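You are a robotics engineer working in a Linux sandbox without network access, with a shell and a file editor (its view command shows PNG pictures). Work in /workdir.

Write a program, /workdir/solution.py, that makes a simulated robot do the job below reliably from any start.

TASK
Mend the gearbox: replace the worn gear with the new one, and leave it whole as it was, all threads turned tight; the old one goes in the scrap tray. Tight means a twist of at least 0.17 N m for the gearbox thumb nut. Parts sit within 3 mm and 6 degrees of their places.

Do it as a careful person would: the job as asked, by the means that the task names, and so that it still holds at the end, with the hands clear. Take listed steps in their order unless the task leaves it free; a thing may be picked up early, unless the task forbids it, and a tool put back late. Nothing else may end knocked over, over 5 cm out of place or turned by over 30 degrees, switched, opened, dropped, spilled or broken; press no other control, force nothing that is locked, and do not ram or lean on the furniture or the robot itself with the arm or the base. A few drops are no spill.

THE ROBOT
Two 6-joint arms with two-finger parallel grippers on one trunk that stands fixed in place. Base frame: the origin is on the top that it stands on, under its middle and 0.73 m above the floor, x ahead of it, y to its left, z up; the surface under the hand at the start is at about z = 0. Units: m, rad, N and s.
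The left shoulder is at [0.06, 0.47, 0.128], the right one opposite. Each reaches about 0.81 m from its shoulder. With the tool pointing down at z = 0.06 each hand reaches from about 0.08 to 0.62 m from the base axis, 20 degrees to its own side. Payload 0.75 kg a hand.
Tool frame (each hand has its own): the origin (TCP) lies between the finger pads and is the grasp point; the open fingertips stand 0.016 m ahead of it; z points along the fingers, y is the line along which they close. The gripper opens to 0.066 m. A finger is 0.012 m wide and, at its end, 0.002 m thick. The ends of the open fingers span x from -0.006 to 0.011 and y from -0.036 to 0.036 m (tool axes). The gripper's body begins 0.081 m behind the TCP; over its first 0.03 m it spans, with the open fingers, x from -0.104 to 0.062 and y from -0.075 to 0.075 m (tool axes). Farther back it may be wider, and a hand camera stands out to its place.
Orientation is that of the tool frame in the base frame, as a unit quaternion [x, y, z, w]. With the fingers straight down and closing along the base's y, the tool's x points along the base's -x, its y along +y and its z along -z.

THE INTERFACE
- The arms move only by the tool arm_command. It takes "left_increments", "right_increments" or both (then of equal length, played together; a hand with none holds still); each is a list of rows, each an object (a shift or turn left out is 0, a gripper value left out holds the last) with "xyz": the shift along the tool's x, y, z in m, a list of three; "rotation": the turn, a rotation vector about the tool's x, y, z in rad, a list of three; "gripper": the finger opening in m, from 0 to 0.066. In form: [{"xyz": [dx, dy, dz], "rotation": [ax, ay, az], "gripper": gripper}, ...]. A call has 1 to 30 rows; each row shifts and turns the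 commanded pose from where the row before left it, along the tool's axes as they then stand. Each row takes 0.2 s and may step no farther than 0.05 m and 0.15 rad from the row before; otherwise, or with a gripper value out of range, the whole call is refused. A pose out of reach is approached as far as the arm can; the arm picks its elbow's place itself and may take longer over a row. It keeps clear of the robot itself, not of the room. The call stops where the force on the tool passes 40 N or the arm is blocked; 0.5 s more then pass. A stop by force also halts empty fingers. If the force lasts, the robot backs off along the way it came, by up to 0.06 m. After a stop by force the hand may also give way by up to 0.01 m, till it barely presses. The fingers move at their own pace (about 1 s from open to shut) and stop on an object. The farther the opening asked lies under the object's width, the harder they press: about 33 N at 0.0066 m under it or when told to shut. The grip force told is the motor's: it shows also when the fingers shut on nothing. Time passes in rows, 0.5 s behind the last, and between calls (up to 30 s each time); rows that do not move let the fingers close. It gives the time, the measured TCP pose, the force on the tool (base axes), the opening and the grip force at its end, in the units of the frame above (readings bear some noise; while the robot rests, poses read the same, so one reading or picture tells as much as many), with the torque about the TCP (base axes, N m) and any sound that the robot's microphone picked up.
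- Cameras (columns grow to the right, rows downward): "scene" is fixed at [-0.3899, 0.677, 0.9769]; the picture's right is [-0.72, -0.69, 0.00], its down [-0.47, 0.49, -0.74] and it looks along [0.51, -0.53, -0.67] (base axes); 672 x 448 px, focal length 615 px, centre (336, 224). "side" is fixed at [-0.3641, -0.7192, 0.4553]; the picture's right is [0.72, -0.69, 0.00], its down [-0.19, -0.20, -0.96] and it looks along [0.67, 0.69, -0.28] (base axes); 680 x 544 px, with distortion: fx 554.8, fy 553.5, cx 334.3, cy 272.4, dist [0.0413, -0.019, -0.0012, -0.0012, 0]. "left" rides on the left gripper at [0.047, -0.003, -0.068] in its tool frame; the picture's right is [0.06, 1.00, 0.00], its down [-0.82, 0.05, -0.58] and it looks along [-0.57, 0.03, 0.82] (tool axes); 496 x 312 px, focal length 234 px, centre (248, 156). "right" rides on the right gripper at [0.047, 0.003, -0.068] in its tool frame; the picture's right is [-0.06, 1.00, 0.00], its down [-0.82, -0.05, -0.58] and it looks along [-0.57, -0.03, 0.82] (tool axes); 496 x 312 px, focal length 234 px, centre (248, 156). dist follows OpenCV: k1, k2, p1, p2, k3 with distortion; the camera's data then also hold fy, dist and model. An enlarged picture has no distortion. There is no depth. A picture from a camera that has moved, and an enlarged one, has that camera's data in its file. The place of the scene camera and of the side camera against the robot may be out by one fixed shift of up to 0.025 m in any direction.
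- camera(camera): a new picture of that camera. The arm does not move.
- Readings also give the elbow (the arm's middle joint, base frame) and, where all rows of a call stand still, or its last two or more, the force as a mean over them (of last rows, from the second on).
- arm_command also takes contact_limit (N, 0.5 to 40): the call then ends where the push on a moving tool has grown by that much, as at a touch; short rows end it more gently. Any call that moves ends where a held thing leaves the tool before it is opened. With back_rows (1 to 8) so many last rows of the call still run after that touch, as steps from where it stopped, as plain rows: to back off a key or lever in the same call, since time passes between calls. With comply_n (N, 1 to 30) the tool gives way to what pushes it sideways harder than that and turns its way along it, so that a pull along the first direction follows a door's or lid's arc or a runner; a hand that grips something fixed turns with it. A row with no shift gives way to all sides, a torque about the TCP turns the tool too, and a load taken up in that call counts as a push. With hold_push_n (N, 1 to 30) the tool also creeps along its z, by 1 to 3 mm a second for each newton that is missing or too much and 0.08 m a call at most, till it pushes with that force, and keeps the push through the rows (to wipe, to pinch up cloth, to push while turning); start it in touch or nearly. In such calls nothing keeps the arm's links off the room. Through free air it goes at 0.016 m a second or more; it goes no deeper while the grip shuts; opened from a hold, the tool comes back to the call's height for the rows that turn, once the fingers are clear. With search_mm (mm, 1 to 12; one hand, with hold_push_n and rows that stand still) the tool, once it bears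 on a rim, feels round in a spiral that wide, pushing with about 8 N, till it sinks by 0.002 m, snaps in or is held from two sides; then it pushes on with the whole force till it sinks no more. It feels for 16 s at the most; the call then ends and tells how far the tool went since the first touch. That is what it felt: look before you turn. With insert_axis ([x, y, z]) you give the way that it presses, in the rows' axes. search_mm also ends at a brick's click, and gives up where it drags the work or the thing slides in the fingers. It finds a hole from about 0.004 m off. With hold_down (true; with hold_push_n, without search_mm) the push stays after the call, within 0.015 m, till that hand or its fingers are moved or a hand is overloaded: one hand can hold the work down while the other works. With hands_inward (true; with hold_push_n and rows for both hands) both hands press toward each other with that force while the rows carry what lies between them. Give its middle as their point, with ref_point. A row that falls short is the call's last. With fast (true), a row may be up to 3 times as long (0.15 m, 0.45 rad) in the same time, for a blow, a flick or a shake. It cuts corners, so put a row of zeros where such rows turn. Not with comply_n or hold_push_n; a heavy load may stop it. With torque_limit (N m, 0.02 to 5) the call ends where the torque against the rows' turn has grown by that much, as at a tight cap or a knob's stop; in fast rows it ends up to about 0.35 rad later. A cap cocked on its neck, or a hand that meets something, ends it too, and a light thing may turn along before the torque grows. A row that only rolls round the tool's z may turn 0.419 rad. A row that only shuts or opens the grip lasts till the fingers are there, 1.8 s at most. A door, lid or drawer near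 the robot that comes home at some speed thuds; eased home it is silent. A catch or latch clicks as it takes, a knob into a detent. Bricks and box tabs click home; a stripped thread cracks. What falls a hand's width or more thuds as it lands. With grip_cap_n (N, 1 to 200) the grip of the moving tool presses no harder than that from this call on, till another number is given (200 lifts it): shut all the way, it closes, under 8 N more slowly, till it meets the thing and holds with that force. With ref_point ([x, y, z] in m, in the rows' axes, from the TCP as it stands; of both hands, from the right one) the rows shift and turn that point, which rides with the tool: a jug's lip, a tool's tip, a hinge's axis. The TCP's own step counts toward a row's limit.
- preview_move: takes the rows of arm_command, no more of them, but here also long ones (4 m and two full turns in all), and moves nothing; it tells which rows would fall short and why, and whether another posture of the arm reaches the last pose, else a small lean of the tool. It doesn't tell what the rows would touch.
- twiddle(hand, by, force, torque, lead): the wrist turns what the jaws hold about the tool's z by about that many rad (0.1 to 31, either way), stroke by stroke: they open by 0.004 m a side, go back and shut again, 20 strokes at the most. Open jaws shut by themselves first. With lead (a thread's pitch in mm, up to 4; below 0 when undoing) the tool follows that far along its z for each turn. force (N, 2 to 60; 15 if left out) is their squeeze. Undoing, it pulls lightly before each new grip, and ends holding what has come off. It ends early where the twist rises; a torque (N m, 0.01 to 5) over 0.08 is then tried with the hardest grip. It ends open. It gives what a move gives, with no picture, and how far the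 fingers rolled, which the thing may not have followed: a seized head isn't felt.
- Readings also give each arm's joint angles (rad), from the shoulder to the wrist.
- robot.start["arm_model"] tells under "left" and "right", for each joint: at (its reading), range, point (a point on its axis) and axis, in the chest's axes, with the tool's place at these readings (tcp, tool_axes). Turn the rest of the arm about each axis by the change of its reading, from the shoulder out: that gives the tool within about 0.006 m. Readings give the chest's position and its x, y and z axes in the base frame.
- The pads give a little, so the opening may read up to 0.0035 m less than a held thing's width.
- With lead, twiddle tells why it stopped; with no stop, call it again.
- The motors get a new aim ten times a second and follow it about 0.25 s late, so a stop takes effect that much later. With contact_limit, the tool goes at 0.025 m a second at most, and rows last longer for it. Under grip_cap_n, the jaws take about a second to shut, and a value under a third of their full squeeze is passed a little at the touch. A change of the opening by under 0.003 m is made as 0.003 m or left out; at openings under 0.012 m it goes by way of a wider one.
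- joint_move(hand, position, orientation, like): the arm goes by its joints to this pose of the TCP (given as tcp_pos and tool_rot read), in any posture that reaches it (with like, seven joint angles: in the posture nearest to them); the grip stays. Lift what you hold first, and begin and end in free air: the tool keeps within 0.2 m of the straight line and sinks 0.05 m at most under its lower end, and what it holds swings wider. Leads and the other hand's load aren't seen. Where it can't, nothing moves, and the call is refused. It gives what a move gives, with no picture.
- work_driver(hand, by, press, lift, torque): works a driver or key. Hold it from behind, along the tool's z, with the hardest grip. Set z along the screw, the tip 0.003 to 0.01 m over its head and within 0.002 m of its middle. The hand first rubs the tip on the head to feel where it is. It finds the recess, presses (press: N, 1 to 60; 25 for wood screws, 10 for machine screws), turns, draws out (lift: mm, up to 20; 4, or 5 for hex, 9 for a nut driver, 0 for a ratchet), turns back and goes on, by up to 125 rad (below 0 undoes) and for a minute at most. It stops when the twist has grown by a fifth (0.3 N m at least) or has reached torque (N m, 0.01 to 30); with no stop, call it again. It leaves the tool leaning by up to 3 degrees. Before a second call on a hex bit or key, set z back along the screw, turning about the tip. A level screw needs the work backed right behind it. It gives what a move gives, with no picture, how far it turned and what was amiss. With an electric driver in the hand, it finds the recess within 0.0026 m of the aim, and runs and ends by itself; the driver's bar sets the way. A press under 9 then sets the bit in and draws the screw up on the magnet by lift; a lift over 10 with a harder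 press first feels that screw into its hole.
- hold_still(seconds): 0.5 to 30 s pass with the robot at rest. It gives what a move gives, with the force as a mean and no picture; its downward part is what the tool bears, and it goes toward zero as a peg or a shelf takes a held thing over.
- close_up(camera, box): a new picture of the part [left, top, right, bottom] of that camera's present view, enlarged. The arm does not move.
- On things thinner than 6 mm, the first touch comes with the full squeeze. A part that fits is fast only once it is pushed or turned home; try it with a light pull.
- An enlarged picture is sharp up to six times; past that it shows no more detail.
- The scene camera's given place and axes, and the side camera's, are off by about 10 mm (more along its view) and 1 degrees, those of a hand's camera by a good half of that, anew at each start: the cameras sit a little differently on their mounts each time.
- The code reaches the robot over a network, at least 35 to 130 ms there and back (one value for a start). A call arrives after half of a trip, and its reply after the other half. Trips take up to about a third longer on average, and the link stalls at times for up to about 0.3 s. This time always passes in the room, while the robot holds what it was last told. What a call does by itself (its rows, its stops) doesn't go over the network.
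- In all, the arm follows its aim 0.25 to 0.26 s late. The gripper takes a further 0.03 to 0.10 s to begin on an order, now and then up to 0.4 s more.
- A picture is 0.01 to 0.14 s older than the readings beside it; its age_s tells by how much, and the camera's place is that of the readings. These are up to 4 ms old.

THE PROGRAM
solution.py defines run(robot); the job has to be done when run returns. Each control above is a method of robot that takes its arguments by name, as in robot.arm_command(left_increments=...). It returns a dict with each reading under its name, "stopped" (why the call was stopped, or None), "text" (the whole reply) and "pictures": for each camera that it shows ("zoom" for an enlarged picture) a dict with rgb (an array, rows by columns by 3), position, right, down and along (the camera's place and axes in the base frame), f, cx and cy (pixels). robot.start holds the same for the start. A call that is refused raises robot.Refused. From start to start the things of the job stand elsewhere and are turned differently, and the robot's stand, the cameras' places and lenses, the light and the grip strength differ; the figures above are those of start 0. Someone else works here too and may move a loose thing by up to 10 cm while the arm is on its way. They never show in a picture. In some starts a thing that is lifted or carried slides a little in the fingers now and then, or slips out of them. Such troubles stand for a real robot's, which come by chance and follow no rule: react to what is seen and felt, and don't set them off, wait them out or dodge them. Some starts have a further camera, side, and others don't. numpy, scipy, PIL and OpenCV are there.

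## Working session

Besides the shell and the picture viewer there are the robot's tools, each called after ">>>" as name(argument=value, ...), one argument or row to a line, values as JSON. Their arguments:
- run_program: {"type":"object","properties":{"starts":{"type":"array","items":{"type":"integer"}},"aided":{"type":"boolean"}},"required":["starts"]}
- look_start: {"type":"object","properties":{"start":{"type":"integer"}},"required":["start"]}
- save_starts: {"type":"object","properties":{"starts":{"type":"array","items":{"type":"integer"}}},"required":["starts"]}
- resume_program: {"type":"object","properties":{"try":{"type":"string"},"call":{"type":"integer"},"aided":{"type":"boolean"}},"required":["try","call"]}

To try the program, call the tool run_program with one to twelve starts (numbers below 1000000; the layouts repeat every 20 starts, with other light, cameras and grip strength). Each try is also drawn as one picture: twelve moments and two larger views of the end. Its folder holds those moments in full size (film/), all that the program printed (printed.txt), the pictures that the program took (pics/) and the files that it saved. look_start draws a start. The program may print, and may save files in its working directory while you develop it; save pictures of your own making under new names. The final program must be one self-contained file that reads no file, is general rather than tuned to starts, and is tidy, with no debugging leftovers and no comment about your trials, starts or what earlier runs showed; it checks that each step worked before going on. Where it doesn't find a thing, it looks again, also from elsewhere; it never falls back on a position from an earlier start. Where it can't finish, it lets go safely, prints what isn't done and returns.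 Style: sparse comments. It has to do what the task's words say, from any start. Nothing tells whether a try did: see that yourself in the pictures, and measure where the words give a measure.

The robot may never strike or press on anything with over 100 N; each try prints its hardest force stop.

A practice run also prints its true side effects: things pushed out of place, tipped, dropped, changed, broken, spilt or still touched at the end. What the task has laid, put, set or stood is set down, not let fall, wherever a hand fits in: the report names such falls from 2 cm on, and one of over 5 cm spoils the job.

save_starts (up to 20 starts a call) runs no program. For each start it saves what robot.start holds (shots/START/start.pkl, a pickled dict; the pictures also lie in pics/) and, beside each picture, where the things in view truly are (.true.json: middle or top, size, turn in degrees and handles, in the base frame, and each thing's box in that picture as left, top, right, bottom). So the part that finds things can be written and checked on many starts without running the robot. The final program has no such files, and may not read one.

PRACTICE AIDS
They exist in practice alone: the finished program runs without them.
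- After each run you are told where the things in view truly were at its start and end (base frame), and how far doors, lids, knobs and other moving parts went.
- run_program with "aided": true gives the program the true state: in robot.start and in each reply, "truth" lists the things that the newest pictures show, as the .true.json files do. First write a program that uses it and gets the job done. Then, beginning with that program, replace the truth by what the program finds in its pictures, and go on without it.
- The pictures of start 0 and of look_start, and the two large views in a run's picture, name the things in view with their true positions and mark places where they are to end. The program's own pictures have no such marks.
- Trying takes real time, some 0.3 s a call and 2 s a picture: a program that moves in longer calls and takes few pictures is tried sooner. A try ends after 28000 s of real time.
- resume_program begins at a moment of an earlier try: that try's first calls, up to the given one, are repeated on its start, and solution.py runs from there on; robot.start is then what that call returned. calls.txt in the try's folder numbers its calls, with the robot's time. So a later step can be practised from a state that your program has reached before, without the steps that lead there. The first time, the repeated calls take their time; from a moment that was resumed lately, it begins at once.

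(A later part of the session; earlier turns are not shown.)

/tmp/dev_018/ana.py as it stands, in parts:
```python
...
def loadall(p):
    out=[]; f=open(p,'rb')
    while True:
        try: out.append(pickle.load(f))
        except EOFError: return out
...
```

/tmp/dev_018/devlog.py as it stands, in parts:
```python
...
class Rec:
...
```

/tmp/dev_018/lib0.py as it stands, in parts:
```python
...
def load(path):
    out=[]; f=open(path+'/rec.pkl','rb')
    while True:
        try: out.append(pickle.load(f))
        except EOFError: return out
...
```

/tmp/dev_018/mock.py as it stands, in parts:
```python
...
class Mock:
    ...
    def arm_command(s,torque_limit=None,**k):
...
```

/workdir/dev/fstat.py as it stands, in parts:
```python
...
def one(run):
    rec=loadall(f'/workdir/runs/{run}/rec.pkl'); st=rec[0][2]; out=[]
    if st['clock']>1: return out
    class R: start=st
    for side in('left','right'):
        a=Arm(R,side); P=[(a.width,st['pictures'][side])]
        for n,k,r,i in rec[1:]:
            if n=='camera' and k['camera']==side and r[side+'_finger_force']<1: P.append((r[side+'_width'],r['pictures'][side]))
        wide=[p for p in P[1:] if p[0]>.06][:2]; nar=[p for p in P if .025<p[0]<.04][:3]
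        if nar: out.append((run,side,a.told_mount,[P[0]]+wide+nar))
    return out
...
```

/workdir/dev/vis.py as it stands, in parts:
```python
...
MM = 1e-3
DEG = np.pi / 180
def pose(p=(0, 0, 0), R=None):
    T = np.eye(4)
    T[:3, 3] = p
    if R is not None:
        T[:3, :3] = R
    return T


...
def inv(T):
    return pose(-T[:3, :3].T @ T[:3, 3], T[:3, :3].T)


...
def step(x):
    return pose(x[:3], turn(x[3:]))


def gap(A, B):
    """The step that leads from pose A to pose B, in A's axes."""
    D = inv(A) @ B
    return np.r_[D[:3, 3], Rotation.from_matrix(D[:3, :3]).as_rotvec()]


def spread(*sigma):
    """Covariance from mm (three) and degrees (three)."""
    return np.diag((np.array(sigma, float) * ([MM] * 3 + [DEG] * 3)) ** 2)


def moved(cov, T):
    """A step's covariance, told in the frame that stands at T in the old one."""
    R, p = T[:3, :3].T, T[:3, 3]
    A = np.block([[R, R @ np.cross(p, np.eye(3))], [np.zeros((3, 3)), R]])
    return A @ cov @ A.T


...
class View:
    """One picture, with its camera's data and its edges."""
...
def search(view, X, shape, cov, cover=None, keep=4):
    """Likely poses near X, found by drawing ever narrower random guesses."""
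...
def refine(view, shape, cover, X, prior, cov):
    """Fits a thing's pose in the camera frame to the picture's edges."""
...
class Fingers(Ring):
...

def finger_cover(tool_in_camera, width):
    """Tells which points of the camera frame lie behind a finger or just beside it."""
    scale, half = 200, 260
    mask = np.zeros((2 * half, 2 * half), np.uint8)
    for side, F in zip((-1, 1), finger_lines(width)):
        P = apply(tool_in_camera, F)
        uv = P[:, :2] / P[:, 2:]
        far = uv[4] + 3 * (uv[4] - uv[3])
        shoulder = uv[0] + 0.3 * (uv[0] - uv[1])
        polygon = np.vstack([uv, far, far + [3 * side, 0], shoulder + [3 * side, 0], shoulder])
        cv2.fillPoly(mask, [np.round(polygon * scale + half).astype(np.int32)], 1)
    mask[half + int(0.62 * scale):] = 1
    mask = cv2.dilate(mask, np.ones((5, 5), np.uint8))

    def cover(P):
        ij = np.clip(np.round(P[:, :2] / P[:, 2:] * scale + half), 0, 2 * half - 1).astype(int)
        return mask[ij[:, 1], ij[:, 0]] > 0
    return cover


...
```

```bash
cd /workdir; python3 - <<'E'
import re
s=open('dev/fstat.py').read()
s=s.replace("""            if n=='camera' and k['camera']==side and r[side+'_finger_force']<1: P.append((r[side+'_width'],r['pictures'][side]))""","""            if side+'_width' in r: last=r
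            if n=='camera' and k['camera']==side and last[side+'_finger_force']<1: P.append((last[side+'_width'],r['pictures'][side]))""").replace("a=Arm(R,side);","a=Arm(R,side); last=st;").replace("Pool(4)","Pool(2)")
open('dev/fstat.py','w').write(s)
E
python3 dev/fstat.py
```

```text
49
014_start1 l  | 66 0.92  -0.9 | 66 0.90  -0.9 | 66 0.97  -1.0 | 34 0.83  -2.1 | 34 0.88  -2.2 | 34 0.82  -2.2
014_start1 r  | 66 0.89 -10.6 | 66 0.91 -10.5 | 66 0.92 -10.5 | 34 0.75 -11.4 | 34 0.81 -11.4 | 34 0.88 -11.5
016_start28 r  | 66 0.90  -0.3 | 66 0.91  -0.2 | 66 0.92  -0.2 | 34 0.76  -1.4 | 34 0.81  -1.5 | 34 0.84  -1.5
018_start60 l  | 66 0.82   5.2 | 66 0.83   5.3 | 66 0.83   5.3 | 34 0.69   3.9 | 34 0.80   3.9 | 34 0.81   3.9
018_start60 r  | 66 0.78  -9.8 | 66 0.84  -9.8 | 34 0.60 -10.5 | 34 0.75 -11.0 | 34 0.88 -11.7
018_start62 r  | 66 0.82  -1.3 | 66 0.90  -1.3 | 66 0.90  -1.3 | 34 0.81  -2.6 | 34 0.83  -2.4 | 34 0.81  -2.7
018_start63 l  | 66 0.66   4.6 | 66 0.82   4.6 | 66 0.93   4.5 | 34 0.76   3.5 | 34 0.84   3.6 | 34 0.83   3.5
018_start63 r  | 66 0.80  -1.8 | 66 0.87  -1.8 | 66 0.87  -1.8 | 34 0.73  -2.3 | 34 0.80  -2.8 | 34 0.91  -3.2
018_start65 l  | 66 0.84   6.6 | 66 0.95   6.6 | 66 0.91   6.6 | 34 0.81   5.7 | 34 0.85   5.5 | 34 0.86   5.4
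018_start65 r  | 66 0.81  -4.0 | 66 0.82  -4.0 | 66 0.82  -4.0 | 34 0.62  -4.8 | 34 0.74  -4.8 | 34 0.86  -5.2
018_start66 l  | 66 0.80   2.6 | 66 0.87   2.6 | 66 0.98   2.4 | 34 0.86   1.4 | 34 0.90   1.2 | 34 0.89   1.3
018_start66 r  | 66 0.92   1.1 | 66 0.91   1.2 | 66 0.91   1.2 | 34 0.76   0.4 | 34 0.80   0.0 | 34 0.88  -0.5
018_start67 l  | 66 0.83   5.1 | 66 0.93   4.9 | 66 0.95   4.9 | 39 0.88   4.1 | 34 0.87   4.4 | 34 0.89   4.0
018_start67 r  | 66 0.88   2.0 | 66 0.72   2.0 | 66 0.73   2.0 | 34 0.82   0.9 | 34 0.85   0.9 | 34 0.81   1.0
018_start70 l  | 66 0.64   0.6 | 66 0.90   0.4 | 66 0.88   0.4 | 34 0.81  -0.5 | 34 0.74  -0.5 | 34 0.80  -0.9
018_start70 r  | 66 0.88  -8.8 | 66 0.86  -8.8 | 34 0.59  -9.9 | 34 0.73  -9.7 | 34 0.90 -10.2
018_start71 r  | 66 0.87  -3.9 | 66 0.90  -4.0 | 66 0.90  -4.0 | 34 0.85  -4.8 | 34 0.87  -4.8 | 34 0.86  -4.9
018_start72 l  | 66 0.69   4.2 | 66 0.93   3.9 | 66 0.93   3.9 | 34 0.85   2.9 | 34 0.86   2.9 | 34 0.84   2.8
018_start72 r  | 66 0.88  -0.7 | 66 0.94  -0.7 | 34 0.74  -1.3 | 34 0.77  -1.5 | 34 0.88  -2.0
018_start75 l  | 66 0.93   0.1 | 66 0.94   0.1 | 66 0.95  -0.4 | 34 0.87  -1.4 | 34 0.87  -1.5 | 34 0.87  -1.4
018_start75 r  | 66 0.97   2.2 | 66 0.96   2.3 | 66 0.96   2.3 | 34 0.81   1.2 | 34 0.85   1.2 | 34 0.91   0.9
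018_start76 l  | 66 0.84  -2.7 | 66 0.90  -2.8 | 66 0.91  -2.8 | 34 0.73  -4.1 | 34 0.84  -4.3 | 34 0.80  -4.3
018_start76 r  | 66 0.90  -1.4 | 66 0.94  -1.3 | 66 0.91  -1.2 | 34 0.79  -2.4 | 34 0.80  -2.6 | 34 0.90  -2.9
018_start79 l  | 66 0.76  -5.5 | 66 0.92  -5.6 | 66 0.93  -5.6 | 34 0.73  -6.6 | 34 0.81  -6.7 | 34 0.75  -6.7
018_start79 r  | 66 0.90   5.4 | 66 0.89   5.5 | 66 0.71   5.6 | 34 0.73   5.1 | 34 0.77   4.4 | 34 0.90   4.0
019_start100 l  | 66 0.89  -5.4 | 66 0.93  -5.5 | 66 0.93  -5.5 | 34 0.83  -7.0 | 34 0.87  -7.1 | 34 0.85  -7.0
019_start100 r  | 66 0.93   2.9 | 66 0.89   2.9 | 34 0.76   1.5 | 34 0.80   1.5 | 34 0.90   1.1
019_start101 l  | 66 0.85  -0.5 | 66 0.90  -0.4 | 66 0.95  -0.6 | 34 0.84  -1.6 | 34 0.88  -1.7 | 34 0.88  -1.8
019_start101 r  | 66 0.87   2.2 | 66 0.95   2.1 | 66 0.95   2.1 | 34 0.72   0.9 | 34 0.83   0.9 | 34 0.88   0.6
019_start102 r  | 66 0.76  12.2 | 66 0.77  12.2 | 66 0.77  12.1 | 34 0.73  10.4 | 34 0.74  10.3 | 34 0.80  11.5
019_start107 l  | 66 0.73   6.0 | 66 0.91   6.0 | 66 0.73  -5.4 | 39 0.85   5.1 | 34 0.80   4.7 | 34 0.78   4.5
019_start107 r  | 66 0.77  -2.2 | 66 0.82  -2.4 | 66 0.81  -2.4 | 34 0.76  -3.7 | 34 0.74  -3.6 | 34 0.69  -3.6
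019_start82 r  | 66 0.84 -12.6 | 66 0.92 -12.6 | 66 0.92 -12.6 | 34 0.79 -13.5 | 34 0.82 -13.4 | 34 0.79 -13.4
019_start84 l  | 66 0.93  -1.0 | 66 0.95  -1.0 | 66 0.94  -1.0 | 34 0.81  -2.1 | 34 0.89  -2.1 | 34 0.87  -2.0
019_start84 r  | 66 0.91   1.7 | 66 0.93   1.5 | 66 0.96   1.5 | 34 0.66   0.8 | 34 0.78   0.5 | 34 0.90  -0.0
019_start88 l  | 66 0.72   0.7 | 66 0.86   0.6 | 66 0.92   0.4 | 34 0.80  -0.7 | 34 0.84  -0.7 | 34 0.83  -0.6
019_start88 r  | 66 0.91   5.8 | 66 0.91   5.8 | 66 0.91   5.8 | 34 0.74   5.0 | 34 0.74   4.8 | 34 0.89   4.2
019_start89 l  | 66 0.78  12.7 | 66 0.92  12.3 | 66 0.94  12.1 | 34 0.80  10.9 | 34 0.87  10.8 | 34 0.86  10.9
019_start89 r  | 66 0.96  -3.4 | 66 0.93  -3.3 | 66 0.93  -3.3 | 34 0.79  -4.1 | 34 0.83  -4.4 | 34 0.90  -4.8
019_start93 l  | 66 0.82   2.8 | 66 0.96   2.7 | 66 0.97   2.4 | 34 0.85   1.1 | 34 0.87   1.2 | 34 0.83   1.2
019_start93 r  | 66 0.92   8.5 | 66 0.92   8.7 | 66 0.92   8.7 | 34 0.79   7.1 | 34 0.82   7.0 | 34 0.91   6.5
019_start94 l  | 66 0.96   3.0 | 66 0.86   3.0 | 39 0.85   2.3 | 34 0.76   2.2 | 34 0.76   2.3
019_start94 r  | 66 0.91  -1.4 | 66 0.89  -1.4 | 66 0.89  -1.4 | 34 0.78  -2.9 | 34 0.83  -2.8 | 34 0.85  -2.9
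019_start97 l  | 66 0.64  -5.0 | 66 0.90  -5.0 | 66 0.94  -5.1 | 34 0.80  -6.7 | 34 0.80  -6.5 | 34 0.81  -6.8
019_start97 r  | 66 0.89 -11.9 | 66 0.82 -11.9 | 66 0.83 -11.9 | 34 0.75 -13.0 | 34 0.73 -13.2 | 34 0.90 -13.3
019_start98 l  | 66 0.80  13.5 | 66 0.93  13.3 | 66 0.91  13.3 | 34 0.85  12.3 | 34 0.89  12.2 | 34 0.89  12.3
019_start98 r  | 66 0.92  -2.4 | 66 0.93  -2.4 | 66 0.93  -2.4 | 34 0.81  -2.8 | 34 0.82  -3.1 | 34 0.90  -3.6
021_start111 r  | 66 0.85   5.5 | 66 0.88  15.8 | 66 0.88  15.8 | 34 0.88  14.7 | 34 0.85  14.5 | 34 0.83  14.6
021_start115 l  | 66 0.72   2.3 | 66 0.89  13.0 | 34 0.82  11.3 | 34 0.89  10.4 | 34 0.87  10.5
```

```bash
cd /workdir
cat > solution.py <<'E'
import sys
sys.path.insert(0,'/workdir/dev')
from devlog import Rec
def run(robot):
    r=Rec(robot)
    r.arm_command(left_increments=[{"gripper":0.03}],right_increments=[{"gripper":0.03}])
    r.camera(camera="left"); r.camera(camera="right")
E
```

```text
(no output)
```

>>> run_program(
  starts=[111,115,107,200,201,202,203,204],
  aided=true,
)

```text
start 111: the program ran to its end; ended at 1 s after 3 calls; force stops 0; side effects: none; picture: runs/022_start111/film.png
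truly, at the start (base frame, m): output gear middle [0.275, -0.201, 0.048], turned -90.0 degrees; new gear middle [0.424, -0.291, 0.019], turned 83.0 degrees; middle gear middle [0.275, -0.165, 0.058], turned -90.0 degrees; bearing bridge middle [0.275, -0.165, 0.077], turned -90.0 degrees; gearbox thumb nut middle [0.275, -0.077, 0.089], turned -90.0 degrees; gearbox thumb nut middle [0.275, -0.253, 0.089], turned -90.0 degrees; worn gear middle [0.275, -0.129, 0.053], turned -90.0 degrees; scrap top [0.275, 0.013, 0.013], turned -90.0 degrees; gearbox case middle [0.3, -0.165, 0.049], turned -90.0 degrees; gearbox leaflet middle [0.579, -0.2, 0.133], turned -88.0 degrees; gearbox board middle [0.31, -0.165, 0.005], turned -90.0 degrees; dust cloth middle [0.451, 0.224, 0.001], its own corners [[0.318, 0.36, 0.002], [0.314, 0.1, 0.001], [0.577, 0.093, 0.001], [0.58, 0.353, 0.002]], 100% lying open
truly, at the end (base frame, m): output gear middle [0.275, -0.201, 0.048], turned -90.0 degrees; new gear middle [0.424, -0.291, 0.019], turned 83.0 degrees; middle gear middle [0.275, -0.165, 0.058], turned -90.0 degrees; bearing bridge middle [0.275, -0.165, 0.077], turned -90.0 degrees; gearbox thumb nut middle [0.275, -0.077, 0.089], turned -90.0 degrees; gearbox thumb nut middle [0.275, -0.253, 0.089], turned -90.0 degrees; worn gear middle [0.275, -0.129, 0.053], turned -90.0 degrees; scrap top [0.275, 0.013, 0.013], turned -90.0 degrees; gearbox case middle [0.3, -0.165, 0.049], turned -90.0 degrees; gearbox leaflet middle [0.579, -0.2, 0.133], turned -88.0 degrees; gearbox board middle [0.31, -0.165, 0.005], turned -90.0 degrees; dust cloth middle [0.451, 0.224, 0.001], its own corners [[0.318, 0.36, 0.002], [0.314, 0.1, 0.001], [0.577, 0.093, 0.001], [0.58, 0.353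, 0.002]], 100% lying open

start 115: the program ran to its end; ended at 1 s after 3 calls; force stops 0; side effects: none; picture: runs/022_start115/film.png
truly, at the start (base frame, m): output gear middle [0.325, -0.051, 0.048], turned -90.0 degrees; new gear middle [0.445, -0.183, 0.019], turned 161.0 degrees; middle gear middle [0.325, -0.015, 0.058], turned -90.0 degrees; bearing bridge middle [0.325, -0.015, 0.077], turned -90.0 degrees; gearbox thumb nut middle [0.325, 0.073, 0.089], turned -90.0 degrees; gearbox thumb nut middle [0.325, -0.103, 0.089], turned -90.0 degrees; worn gear middle [0.325, 0.021, 0.053], turned -90.0 degrees; scrap top [0.325, 0.163, 0.013], turned -90.0 degrees; gearbox case middle [0.35, -0.015, 0.049], turned -90.0 degrees; gearbox board middle [0.36, -0.015, 0.005], turned -90.0 degrees; scrap tray middle [0.325, 0.163, 0.02], turned -90.0 degrees; gearbox leaflet middle [0.632, -0.031, 0.133], turned -89.0 degrees; dust cloth middle [0.501, 0.374, 0.001], its own corners [[0.368, 0.51, 0.002], [0.364, 0.25, 0.001], [0.627, 0.243, 0.001], [0.63, 0.503, 0.002]], 100% lying open
truly, at the end (base frame, m): output gear middle [0.325, -0.051, 0.048], turned -90.0 degrees; new gear middle [0.445, -0.183, 0.019], turned 161.0 degrees; middle gear middle [0.325, -0.015, 0.058], turned -90.0 degrees; bearing bridge middle [0.325, -0.015, 0.077], turned -90.0 degrees; gearbox thumb nut middle [0.325, 0.073, 0.089], turned -90.0 degrees; gearbox thumb nut middle [0.325, -0.103, 0.089], turned -90.0 degrees; worn gear middle [0.325, 0.021, 0.053], turned -90.0 degrees; scrap top [0.325, 0.163, 0.013], turned -90.0 degrees; gearbox case middle [0.35, -0.015, 0.049], turned -90.0 degrees; gearbox board middle [0.36, -0.015,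 0.005], turned -90.0 degrees; scrap tray middle [0.325, 0.163, 0.02], turned -90.0 degrees; gearbox leaflet middle [0.632, -0.031, 0.133], turned -89.0 degrees; dust cloth middle [0.501, 0.374, 0.001], its own corners [[0.368, 0.51, 0.002], [0.364, 0.25, 0.001], [0.627, 0.243, 0.001], [0.63, 0.503, 0.002]], 100% lying open

start 107: the program ran to its end; ended at 1 s after 3 calls; force stops 0; side effects: none; picture: runs/022_start107/film.png
truly, at the start (base frame, m): output gear middle [0.175, -0.151, 0.048], turned -90.0 degrees; new gear middle [0.325, -0.299, 0.019], turned -1.0 degrees; middle gear middle [0.175, -0.115, 0.058], turned -90.0 degrees; bearing bridge middle [0.175, -0.115, 0.077], turned -90.0 degrees; gearbox thumb nut middle [0.175, -0.027, 0.089], turned -90.0 degrees; gearbox thumb nut middle [0.175, -0.203, 0.089], turned -90.0 degrees; worn gear middle [0.175, -0.079, 0.053], turned -90.0 degrees; scrap top [0.175, 0.063, 0.013], turned -90.0 degrees; scrap tray middle [0.175, 0.063, 0.02], turned -90.0 degrees; gearbox case middle [0.2, -0.115, 0.049], turned -90.0 degrees; gearbox leaflet middle [0.482, -0.097, 0.133], turned -92.0 degrees; gearbox board middle [0.21, -0.115, 0.005], turned -90.0 degrees; dust cloth middle [0.351, 0.274, 0.001], its own corners [[0.218, 0.41, 0.002], [0.214, 0.15, 0.001], [0.477, 0.143, 0.001], [0.48, 0.403, 0.002]], 100% lying open
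truly, at the end (base frame, m): output gear middle [0.175, -0.151, 0.048], turned -90.0 degrees; new gear middle [0.325, -0.299, 0.019], turned -1.0 degrees; middle gear middle [0.175, -0.115, 0.058], turned -90.0 degrees; bearing bridge middle [0.175, -0.115, 0.077], turned -90.0 degrees; gearbox thumb nut middle [0.175, -0.027, 0.089], turned -90.0 degrees; gearbox thumb nut middle [0.175, -0.203, 0.089], turned -90.0 degrees; worn gear middle [0.175, -0.079, 0.053], turned -90.0 degrees; scrap top [0.175, 0.063, 0.013], turned -90.0 degrees; scrap tray middle [0.175, 0.063, 0.02], turned -90.0 degrees; gearbox case middle [0.2, -0.115, 0.049], turned -90.0 degrees; gearbox leaflet middle [0.482, -0.097, 0.133], turned -92.0 degrees; gearbox board middle [0.21, -0.115, 0.005], turned -90.0 degrees; dust cloth middle [0.351, 0.274, 0.001], its own corners [[0.218, 0.41, 0.002], [0.214, 0.15, 0.001], [0.477, 0.143, 0.001], [0.48, 0.403, 0.002]], 100% lying open

start 200: the program ran to its end; ended at 1 s after 3 calls; force stops 0; side effects: none; picture: runs/022_start200/film.png
truly, at the start (base frame, m): output gear middle [0.175, -0.001, 0.048], turned -90.0 degrees; new gear middle [0.295, -0.178, 0.019], turned 165.0 degrees; middle gear middle [0.175, 0.035, 0.058], turned -90.0 degrees; bearing bridge middle [0.175, 0.035, 0.077], turned -90.0 degrees; gearbox thumb nut middle [0.175, 0.123, 0.089], turned -90.0 degrees; gearbox thumb nut middle [0.175, -0.053, 0.089], turned -90.0 degrees; worn gear middle [0.175, 0.071, 0.053], turned -90.0 degrees; scrap top [0.175, 0.213, 0.013], turned -90.0 degrees; gearbox case middle [0.2, 0.035, 0.049], turned -90.0 degrees; gearbox board middle [0.21, 0.035, 0.005], turned -90.0 degrees; gearbox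 leaflet middle [0.486, 0.026, 0.133], turned -91.0 degrees; dust cloth middle [0.351, 0.424, 0.001], its own corners [[0.218, 0.56, 0.002], [0.214, 0.3, 0.001], [0.477, 0.293, 0.001], [0.48, 0.553, 0.002]], 100% lying open; scrap tray middle [0.175, 0.213, 0.02], turned -90.0 degrees
truly, at the end (base frame, m): output gear middle [0.175, -0.001, 0.048], turned -90.0 degrees; new gear middle [0.295, -0.178, 0.019], turned 165.0 degrees; middle gear middle [0.175, 0.035, 0.058], turned -90.0 degrees; bearing bridge middle [0.175, 0.035, 0.077], turned -90.0 degrees; gearbox thumb nut middle [0.175, 0.123, 0.089], turned -90.0 degrees; gearbox thumb nut middle [0.175, -0.053, 0.089], turned -90.0 degrees; worn gear middle [0.175, 0.071, 0.053], turned -90.0 degrees; scrap top [0.175, 0.213, 0.013], turned -90.0 degrees; gearbox case middle [0.2, 0.035, 0.049], turned -90.0 degrees; gearbox board middle [0.21, 0.035, 0.005], turned -90.0 degrees; gearbox leaflet middle [0.486, 0.026, 0.133], turned -91.0 degrees; dust cloth middle [0.351, 0.424, 0.001], its own corners [[0.218, 0.56, 0.002], [0.214, 0.3, 0.001], [0.477, 0.293, 0.001], [0.48, 0.553, 0.002]], 100% lying open; scrap tray middle [0.175, 0.213, 0.02], turned -90.0 degrees

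start 201: the program ran to its end; ended at 1 s after 3 calls; force stops 0; side effects: none; picture: runs/022_start201/film.png
truly, at the start (base frame, m): output gear middle [0.225, -0.051, 0.048], turned -90.0 degrees; new gear middle [0.261, -0.226, 0.019], turned 34.0 degrees; middle gear middle [0.225, -0.015, 0.058], turned -90.0 degrees; bearing bridge middle [0.225, -0.015, 0.077], turned -90.0 degrees; gearbox thumb nut middle [0.225, 0.073, 0.089], turned -90.0 degrees; gearbox thumb nut middle [0.225, -0.103, 0.089], turned -90.0 degrees; worn gear middle [0.225, 0.021, 0.053], turned -90.0 degrees; scrap top [0.225, 0.163, 0.013], turned -90.0 degrees; scrap tray middle [0.225, 0.163, 0.02], turned -90.0 degrees; gearbox case middle [0.25, -0.015, 0.049], turned -90.0 degrees; gearbox board middle [0.26, -0.015, 0.005], turned -90.0 degrees; gearbox leaflet middle [0.528, -0.025, 0.133], turned -89.0 degrees; dust cloth middle [0.401, 0.374, 0.001], its own corners [[0.268, 0.51, 0.002], [0.264, 0.25, 0.001], [0.527, 0.243, 0.001], [0.53, 0.503, 0.002]], 100% lying open
truly, at the end (base frame, m): output gear middle [0.225, -0.051, 0.048], turned -90.0 degrees; new gear middle [0.261, -0.226, 0.019], turned 34.0 degrees; middle gear middle [0.225, -0.015, 0.058], turned -90.0 degrees; bearing bridge middle [0.225, -0.015, 0.077], turned -90.0 degrees; gearbox thumb nut middle [0.225, 0.073, 0.089], turned -90.0 degrees; gearbox thumb nut middle [0.225, -0.103, 0.089], turned -90.0 degrees; worn gear middle [0.225, 0.021, 0.053], turned -90.0 degrees; scrap top [0.225, 0.163, 0.013], turned -90.0 degrees; scrap tray middle [0.225, 0.163, 0.02], turned -90.0 degrees; gearbox case middle [0.25, -0.015, 0.049], turned -90.0 degrees; gearbox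 board middle [0.26, -0.015, 0.005], turned -90.0 degrees; gearbox leaflet middle [0.528, -0.025, 0.133], turned -89.0 degrees; dust cloth middle [0.401, 0.374, 0.001], its own corners [[0.268, 0.51, 0.002], [0.264, 0.25, 0.001], [0.527, 0.243, 0.001], [0.53, 0.503, 0.002]], 100% lying open

start 202: the program ran to its end; ended at 1 s after 3 calls; force stops 0; side effects: none; picture: runs/022_start202/film.png
truly, at the start (base frame, m): output gear middle [0.175, -0.151, 0.048], turned -90.0 degrees; new gear middle [0.267, -0.354, 0.015], turned -6.0 degrees; middle gear middle [0.175, -0.115, 0.058], turned -90.0 degrees; bearing bridge middle [0.175, -0.115, 0.077], turned -90.0 degrees; gearbox thumb nut middle [0.175, -0.027, 0.089], turned -90.0 degrees; gearbox thumb nut middle [0.175, -0.203, 0.089], turned -90.0 degrees; worn gear middle [0.175, -0.079, 0.053], turned -90.0 degrees; scrap top [0.175, 0.063, 0.013], turned -90.0 degrees; gearbox leaflet middle [0.481, -0.131, 0.133], turned -88.0 degrees; dust cloth middle [0.351, 0.274, 0.001], its own corners [[0.218, 0.41, 0.002], [0.214, 0.15, 0.001], [0.477, 0.143, 0.001], [0.48, 0.403, 0.002]], 100% lying open; gearbox board middle [0.21, -0.115, 0.005], turned -90.0 degrees; gearbox case middle [0.2, -0.115, 0.049], turned -90.0 degrees
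truly, at the end (base frame, m): output gear middle [0.175, -0.151, 0.048], turned -90.0 degrees; new gear middle [0.267, -0.354, 0.015], turned -6.0 degrees; middle gear middle [0.175, -0.115, 0.058], turned -90.0 degrees; bearing bridge middle [0.175, -0.115, 0.077], turned -90.0 degrees; gearbox thumb nut middle [0.175, -0.027, 0.089], turned -90.0 degrees; gearbox thumb nut middle [0.175, -0.203, 0.089], turned -90.0 degrees; worn gear middle [0.175, -0.079, 0.053], turned -90.0 degrees; scrap top [0.175, 0.063, 0.013], turned -90.0 degrees; gearbox leaflet middle [0.481, -0.131, 0.133], turned -88.0 degrees; dust cloth middle [0.351, 0.274, 0.001], its own corners [[0.218, 0.41, 0.002], [0.214, 0.15, 0.001], [0.477, 0.143, 0.001], [0.48, 0.403, 0.002]], 100% lying open; gearbox board middle [0.21, -0.115, 0.005], turned -90.0 degrees; gearbox case middle [0.2, -0.115, 0.049], turned -90.0 degrees

start 203: the program ran to its end; ended at 2 s after 3 calls; force stops 0; side effects: none; picture: runs/022_start203/film.png
truly, at the start (base frame, m): output gear middle [0.225, -0.051, 0.048], turned -90.0 degrees; new gear middle [0.273, -0.228, 0.019], turned -110.0 degrees; middle gear middle [0.225, -0.015, 0.058], turned -90.0 degrees; bearing bridge middle [0.225, -0.015, 0.077], turned -90.0 degrees; gearbox thumb nut middle [0.225, 0.073, 0.089], turned -90.0 degrees; gearbox thumb nut middle [0.225, -0.103, 0.089], turned -90.0 degrees; worn gear middle [0.225, 0.021, 0.053], turned -90.0 degrees; scrap top [0.225, 0.163, 0.013], turned -90.0 degrees; gearbox leaflet middle [0.525, -0.015, 0.133], turned -90.0 degrees; gearbox case middle [0.25, -0.015, 0.049], turned -90.0 degrees; gearbox board middle [0.26, -0.015, 0.005], turned -90.0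 degrees; scrap tray middle [0.225, 0.163, 0.02], turned -90.0 degrees; dust cloth middle [0.401, 0.374, 0.001], its own corners [[0.268, 0.51, 0.002], [0.264, 0.25, 0.001], [0.527, 0.243, 0.001], [0.53, 0.503, 0.002]], 100% lying open
truly, at the end (base frame, m): output gear middle [0.225, -0.051, 0.048], turned -90.0 degrees; new gear middle [0.273, -0.228, 0.019], turned -110.0 degrees; middle gear middle [0.225, -0.015, 0.058], turned -90.0 degrees; bearing bridge middle [0.225, -0.015, 0.077], turned -90.0 degrees; gearbox thumb nut middle [0.225, 0.073, 0.089], turned -90.0 degrees; gearbox thumb nut middle [0.225, -0.103, 0.089], turned -90.0 degrees; worn gear middle [0.225, 0.021, 0.053], turned -90.0 degrees; scrap top [0.225, 0.163, 0.013], turned -90.0 degrees; gearbox leaflet middle [0.525, -0.015, 0.133], turned -90.0 degrees; gearbox case middle [0.25, -0.015, 0.049], turned -90.0 degrees; gearbox board middle [0.26, -0.015, 0.005], turned -90.0 degrees; scrap tray middle [0.225, 0.163, 0.02], turned -90.0 degrees; dust cloth middle [0.401, 0.374, 0.001], its own corners [[0.268, 0.51, 0.002], [0.264, 0.25, 0.001], [0.527, 0.243, 0.001], [0.53, 0.503, 0.002]], 100% lying open

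start 204: the program ran to its end; ended at 2 s after 3 calls; force stops 0; side effects: none; picture: runs/022_start204/film.png
truly, at the start (base frame, m): output gear middle [0.175, -0.001, 0.048], turned -90.0 degrees; new gear middle [0.248, -0.208, 0.014], turned 92.0 degrees; middle gear middle [0.175, 0.035, 0.058], turned -90.0 degrees; bearing bridge middle [0.175, 0.035, 0.077], turned -90.0 degrees; gearbox thumb nut middle [0.175, 0.123, 0.089], turned -90.0 degrees; gearbox thumb nut middle [0.175, -0.053, 0.089], turned -90.0 degrees; worn gear middle [0.175, 0.071, 0.053], turned -90.0 degrees; scrap top [0.175, 0.213, 0.013], turned -90.0 degrees; gearbox case middle [0.2, 0.035, 0.049], turned -90.0 degrees; gearbox board middle [0.21, 0.035, 0.005], turned -90.0 degrees; gearbox leaflet middle [0.488, 0.035, 0.133], turned -91.0 degrees; scrap tray middle [0.175, 0.213, 0.02], turned -90.0 degrees; dust cloth middle [0.351, 0.424, 0.001], its own corners [[0.218, 0.56, 0.002], [0.214, 0.3, 0.001], [0.477, 0.293, 0.001], [0.48, 0.553, 0.002]], 100% lying open
truly, at the end (base frame, m): output gear middle [0.175, -0.001, 0.048], turned -90.0 degrees; new gear middle [0.248, -0.208, 0.014], turned 92.0 degrees; middle gear middle [0.175, 0.035, 0.058], turned -90.0 degrees; bearing bridge middle [0.175, 0.035, 0.077], turned -90.0 degrees; gearbox thumb nut middle [0.175, 0.123, 0.089], turned -90.0 degrees; gearbox thumb nut middle [0.175, -0.053, 0.089], turned -90.0 degrees; worn gear middle [0.175, 0.071, 0.053], turned -90.0 degrees; scrap top [0.175, 0.213, 0.013], turned -90.0 degrees; gearbox case middle [0.2, 0.035, 0.049], turned -90.0 degrees; gearbox board middle [0.21, 0.035, 0.005], turned -90.0 degrees; gearbox leaflet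 middle [0.488, 0.035, 0.133], turned -91.0 degrees; scrap tray middle [0.175, 0.213, 0.02], turned -90.0 degrees; dust cloth middle [0.351, 0.424, 0.001], its own corners [[0.218, 0.56, 0.002], [0.214, 0.3, 0.001], [0.477, 0.293, 0.001], [0.48, 0.553, 0.002]], 100% lying open
```

>>> save_starts(
  starts=[300,301,302,303,304,305,306,307,308,309,310,311,312,313,314,315,316,317,318,319],
)

```text
shots/300: start.pkl, pics/000_scene.true.json, pics/000_right.true.json, pics/000_left.true.json, pics/000_side.true.json
shots/301: start.pkl, pics/000_scene.true.json, pics/000_right.true.json, pics/000_left.true.json, pics/000_side.true.json
shots/302: start.pkl, pics/000_scene.true.json, pics/000_right.true.json, pics/000_left.true.json, pics/000_side.true.json
shots/303: start.pkl, pics/000_scene.true.json, pics/000_right.true.json, pics/000_left.true.json, pics/000_side.true.json
shots/304: start.pkl, pics/000_scene.true.json, pics/000_right.true.json, pics/000_left.true.json, pics/000_side.true.json
shots/305: start.pkl, pics/000_scene.true.json, pics/000_right.true.json, pics/000_left.true.json, pics/000_side.true.json
shots/306: start.pkl, pics/000_scene.true.json, pics/000_right.true.json, pics/000_left.true.json, pics/000_side.true.json
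shots/307: start.pkl, pics/000_scene.true.json, pics/000_right.true.json, pics/000_left.true.json, pics/000_side.true.json
shots/308: start.pkl, pics/000_scene.true.json, pics/000_right.true.json, pics/000_left.true.json, pics/000_side.true.json
shots/309: start.pkl, pics/000_scene.true.json, pics/000_right.true.json, pics/000_left.true.json, pics/000_side.true.json
shots/310: start.pkl, pics/000_scene.true.json, pics/000_right.true.json, pics/000_left.true.json, pics/000_side.true.json
shots/311: start.pkl, pics/000_scene.true.json, pics/000_right.true.json, pics/000_left.true.json, pics/000_side.true.json
shots/312: start.pkl, pics/000_scene.true.json, pics/000_right.true.json, pics/000_left.true.json, pics/000_side.true.json
shots/313: start.pkl, pics/000_scene.true.json, pics/000_right.true.json, pics/000_left.true.json, pics/000_side.true.json
shots/314: start.pkl, pics/000_scene.true.json, pics/000_right.true.json, pics/000_left.true.json, pics/000_side.true.json
shots/315: start.pkl, pics/000_scene.true.json, pics/000_right.true.json, pics/000_left.true.json, pics/000_side.true.json
shots/316: start.pkl, pics/000_scene.true.json, pics/000_right.true.json, pics/000_left.true.json, pics/000_side.true.json
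shots/317: start.pkl, pics/000_scene.true.json, pics/000_right.true.json, pics/000_left.true.json, pics/000_side.true.json
shots/318: start.pkl, pics/000_scene.true.json, pics/000_right.true.json, pics/000_left.true.json, pics/000_side.true.json
shots/319: start.pkl, pics/000_scene.true.json, pics/000_right.true.json, pics/000_left.true.json, pics/000_side.true.json
```

```bash
cd /workdir; python3 - <<'E'
s=open('dev/vis.py').read()
s=s.replace('''def finger_cover(''','''def find_fingers(shots, told):
    """The tool's pose before its camera, and how well it fits, from a (view, opening) pair each for narrow and wide."""
    cov = moved(spread(6, 6, 11, .5, .5, .5), told)
    shots = [(view, [Fingers(width)]) for view, width in shots]
    guesses = [X for view, shape in shots for X in search(view, told, shape, cov, keep=6)]
    best = told, 0
    for X in guesses:
        narrow, wide = (refine(view, shape, None, X, told, cov) for view, shape in shots)
        share = (narrow.share + wide.share) / 2 - max(np.linalg.norm(gap(narrow.X, wide.X)[:3]) - 3 * MM, 0) / 0.02
        if share > best[1]:
            best = wide.X, share
    return best


def finger_cover(''')
open('dev/vis.py','w').write(s)
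E
cat > dev/ftest.py <<'E'
import sys,glob,os,time
sys.path.insert(0,'/workdir/dev')
from ana import *
np.set_printoptions(precision=1,suppress=True,linewidth=200)
U=np.array([1e-3]*3+[np.pi/180]*3)
for p in sorted(glob.glob('/workdir/runs/022*/rec.pkl')):
    rec=loadall(p); st=rec[0][2]
    class R: start=st
    for side,i in(('left',2),('right',3)):
        a=Arm(R,side); t=time.time()
        X,sh=find_fingers([(View(rec[i][2]['pictures'][side]),rec[1][2][side+'_width']),(a.lens,a.width)],a.told_mount)
        print(p[14:26],side,'%.2f'%sh,gap(a.told_mount,X)/U,'old',gap(a.told_mount,a.finger_fit.X)[2]*1e3//.1/10,'%.1fs'%(time.time()-t))
D=pickle.load(open('dev/fingers.pkl','rb'))
for run,side,told,P in D:
    s=''
    for w,p in [x for x in P if x[0]>.06]:
        X,sh=find_fingers([(View(P[-1][1]),P[-1][0]),(View(p),w)],told); s+=' | %.2f %5.1f'%(sh,gap(told,X)[2]*1e3)
    print(run,side[0],s)
E
python3 dev/ftest.py
```

```text
022_start107 left 0.74 [-2.8  1.9  6.   0.2  0.1 -0.4] old 5.9 0.7s
022_start107 right 0.78 [-0.4 -0.7 -2.2 -0.   0.  -0.3] old -2.2 0.5s
022_start111 left 0.91 [-8.6  1.  -7.5 -0.5 -0.6  0.5] old -7.6 0.5s
022_start111 right 0.88 [-12.7   3.7  15.9  -0.    0.5  -0.9] old 5.5 0.5s
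022_start115 left 0.73 [-8.3 -1.9 13.2 -0.2  0.3  0.3] old 2.3 0.5s
022_start115 right 0.86 [-9.3 -4.5  9.7  0.  -0.2  0.3] old 9.6 0.4s
022_start200 left 0.91 [-8.7  5.4  0.3  0.1 -0.1 -0. ] old 0.2 0.4s
022_start200 right 0.90 [ 0.1 -4.5  2.9  0.2  0.2 -0.1] old 2.8 0.4s
022_start201 left 0.75 [ 5.1 -0.7 -5.  -0.1 -0.   0.1] old -5.0 0.4s
022_start201 right 0.82 [  0.6  -0.9 -15.4   0.1  -0.4   0.1] old -15.4 0.4s
022_start202 left 0.90 [-1.9  6.   6.7 -0.3  0.1 -0.5] old 6.6 0.4s
022_start202 right 0.89 [ 0.2 -0.7 10.7  0.4  0.2 -1.1] old 10.7 0.5s
022_start203 left 0.81 [ 0.3  2.6  0.2 -0.7 -0.2  0.4] old 0.1 0.4s
022_start203 right 0.82 [ 11.4  -1.5 -15.7  -0.1   0.6  -0.5] old -15.7 0.4s
022_start204 left 0.80 [-4.7 -1.2 15.   0.5  0.2 -0.5] old 15.0 0.4s
022_start204 right 0.83 [-6.  -3.3  9.  -0.1 -0.5 -0.1] old 9.0 0.4s
014_start1 l  | 0.87  -0.9 | 0.86  -0.9 | 0.90  -1.0
014_start1 r  | 0.89 -10.6 | 0.89 -10.5 | 0.90 -10.6
016_start28 r  | 0.87  -0.3 | 0.88  -0.2 | 0.88  -0.2
018_start60 l  | 0.82   5.2 | 0.82   5.3 | 0.82   5.3
018_start60 r  | 0.83  -9.8 | 0.86  -9.8
018_start62 r  | 0.81  -1.3 | 0.86  -1.3 | 0.85  -1.3
018_start63 l  | 0.74   4.6 | 0.82   4.6 | 0.88   4.5
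018_start63 r  | 0.86  -1.8 | 0.89  -1.8 | 0.89  -1.8
018_start65 l  | 0.85   6.6 | 0.90   6.6 | 0.89   6.6
018_start65 r  | 0.84  -4.0 | 0.84  -4.0 | 0.84  -4.0
018_start66 l  | 0.85   2.6 | 0.88   2.6 | 0.94   2.4
018_start66 r  | 0.90   1.1 | 0.90   1.2 | 0.90   1.2
018_start67 l  | 0.86   5.1 | 0.91   4.9 | 0.92   4.9
018_start67 r  | 0.84   2.0 | 0.77   2.0 | 0.77   2.0
018_start70 l  | 0.72   0.6 | 0.85   0.4 | 0.84   0.4
018_start70 r  | 0.89  -8.8 | 0.88  -8.8
018_start71 r  | 0.87  -3.9 | 0.88  -4.0 | 0.88  -4.0
018_start72 l  | 0.77   4.2 | 0.89   3.9 | 0.89   3.9
018_start72 r  | 0.88  -0.7 | 0.91  -0.7
018_start75 l  | 0.90   0.1 | 0.91   0.1 | 0.91  -0.4
018_start75 r  | 0.94   2.2 | 0.94   2.3 | 0.93   2.3
018_start76 l  | 0.82  -2.7 | 0.85  -2.8 | 0.85  -2.8
018_start76 r  | 0.90  -1.4 | 0.92  -1.3 | 0.91  -1.2
018_start79 l  | 0.75  -5.5 | 0.84  -5.6 | 0.84  -5.6
018_start79 r  | 0.90   5.4 | 0.90   5.5 | 0.80   5.6
019_start100 l  | 0.87  -5.4 | 0.89  -5.5 | 0.89  -5.5
019_start100 r  | 0.91   2.9 | 0.89   2.9
019_start101 l  | 0.87  -0.5 | 0.89  -0.4 | 0.91  -0.6
019_start101 r  | 0.88   2.2 | 0.92   2.1 | 0.92   2.1
019_start102 r  | 0.78  12.2 | 0.79  12.2 | 0.79  12.1
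019_start107 l  | 0.76   6.0 | 0.85   6.0 | 0.76   6.0
019_start107 r  | 0.73  -2.2 | 0.75  -2.4 | 0.75  -2.4
019_start82 r  | 0.82 -12.6 | 0.86 -12.6 | 0.86 -12.6
019_start84 l  | 0.90  -1.0 | 0.91  -1.0 | 0.90  -1.0
019_start84 r  | 0.90   1.7 | 0.92   1.6 | 0.93   1.5
019_start88 l  | 0.78   0.7 | 0.85   0.6 | 0.88   0.4
019_start88 r  | 0.90   5.8 | 0.90   5.8 | 0.90   5.8
019_start89 l  | 0.82  12.7 | 0.89  12.4 | 0.90  12.1
019_start89 r  | 0.93  -3.4 | 0.91  -3.3 | 0.91  -3.3
019_start93 l  | 0.82   2.8 | 0.89   2.7 | 0.90   2.4
019_start93 r  | 0.91   8.5 | 0.91   8.7 | 0.91   8.7
019_start94 l  | 0.86   3.0 | 0.81   3.0
019_start94 r  | 0.88  -1.4 | 0.87  -1.4 | 0.87  -1.4
019_start97 l  | 0.73  -5.0 | 0.85  -5.0 | 0.87  -5.1
019_start97 r  | 0.90 -11.9 | 0.86 -11.9 | 0.87 -11.9
019_start98 l  | 0.84  13.5 | 0.91  13.3 | 0.90  13.3
019_start98 r  | 0.91  -2.4 | 0.92  -2.4 | 0.92  -2.4
021_start111 r  | 0.87  15.9 | 0.86  15.8 | 0.86  15.8
021_start115 l  | 0.80  13.2 | 0.88  13.0
```

```bash
cd /workdir; cat > dev/ftest2.py <<'E'
import sys,glob,os,time
sys.path.insert(0,'/workdir/dev')
from ana import *
import vis
np.set_printoptions(precision=1,suppress=True,linewidth=200)
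U=np.array([1e-3]*3+[np.pi/180]*3)
rng=np.random.default_rng(1)
cases=[]
for p in sorted(glob.glob('/workdir/runs/022*/rec.pkl')):
    rec=loadall(p); st=rec[0][2]
    for side,i in(('left',2),('right',3)):
        lens=View(st['pictures'][side]); told=inv(lens.told)@pose(st[side+'_tcp_pos'],Rotation.from_quat(st[side+'_tool_rot']).as_matrix())
        cases.append((p[14:26]+side[0],told,[(View(rec[i][2]['pictures'][side]),rec[1][2][side+'_width']),(lens,st[side+'_width'])]))
for run,side,told,P in pickle.load(open('dev/fingers.pkl','rb'))[::2]:
    cases.append((run+side[0],told,[(View(P[-1][1]),P[-1][0]),(View(P[0][1]),P[0][0])]))
bad=0;n=0
for name,told,shots in cases:
    X0,s0=find_fingers(shots,told)
    for k in range(6):
        d=rng.normal(size=3); d=d/np.linalg.norm(d)*np.array([3.5,3.8,7.8])*1e-3*3.5
        t=step(np.r_[d,rng.normal(size=3)*.6*DEG])@X0
        X,s=find_fingers(shots,t); n+=1
        if np.linalg.norm(gap(X0,X)[:3])>1e-3: bad+=1; print(name,d*1e3,'%.2f %.2f'%(s0,s),gap(X0,X)/U)
print(bad,n)
E
python3 dev/ftest2.py
```

```text
022_start115l [  6.9  -5.3 -19.6] 0.73 0.59 [  6.8   0.1 -18.9   0.   -0.1   0.2]
022_start115l [ -5.9   0.9 -23.9] 0.73 0.55 [  6.9  -0.1 -19.1  -0.4   0.   -0.1]
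2 246
```

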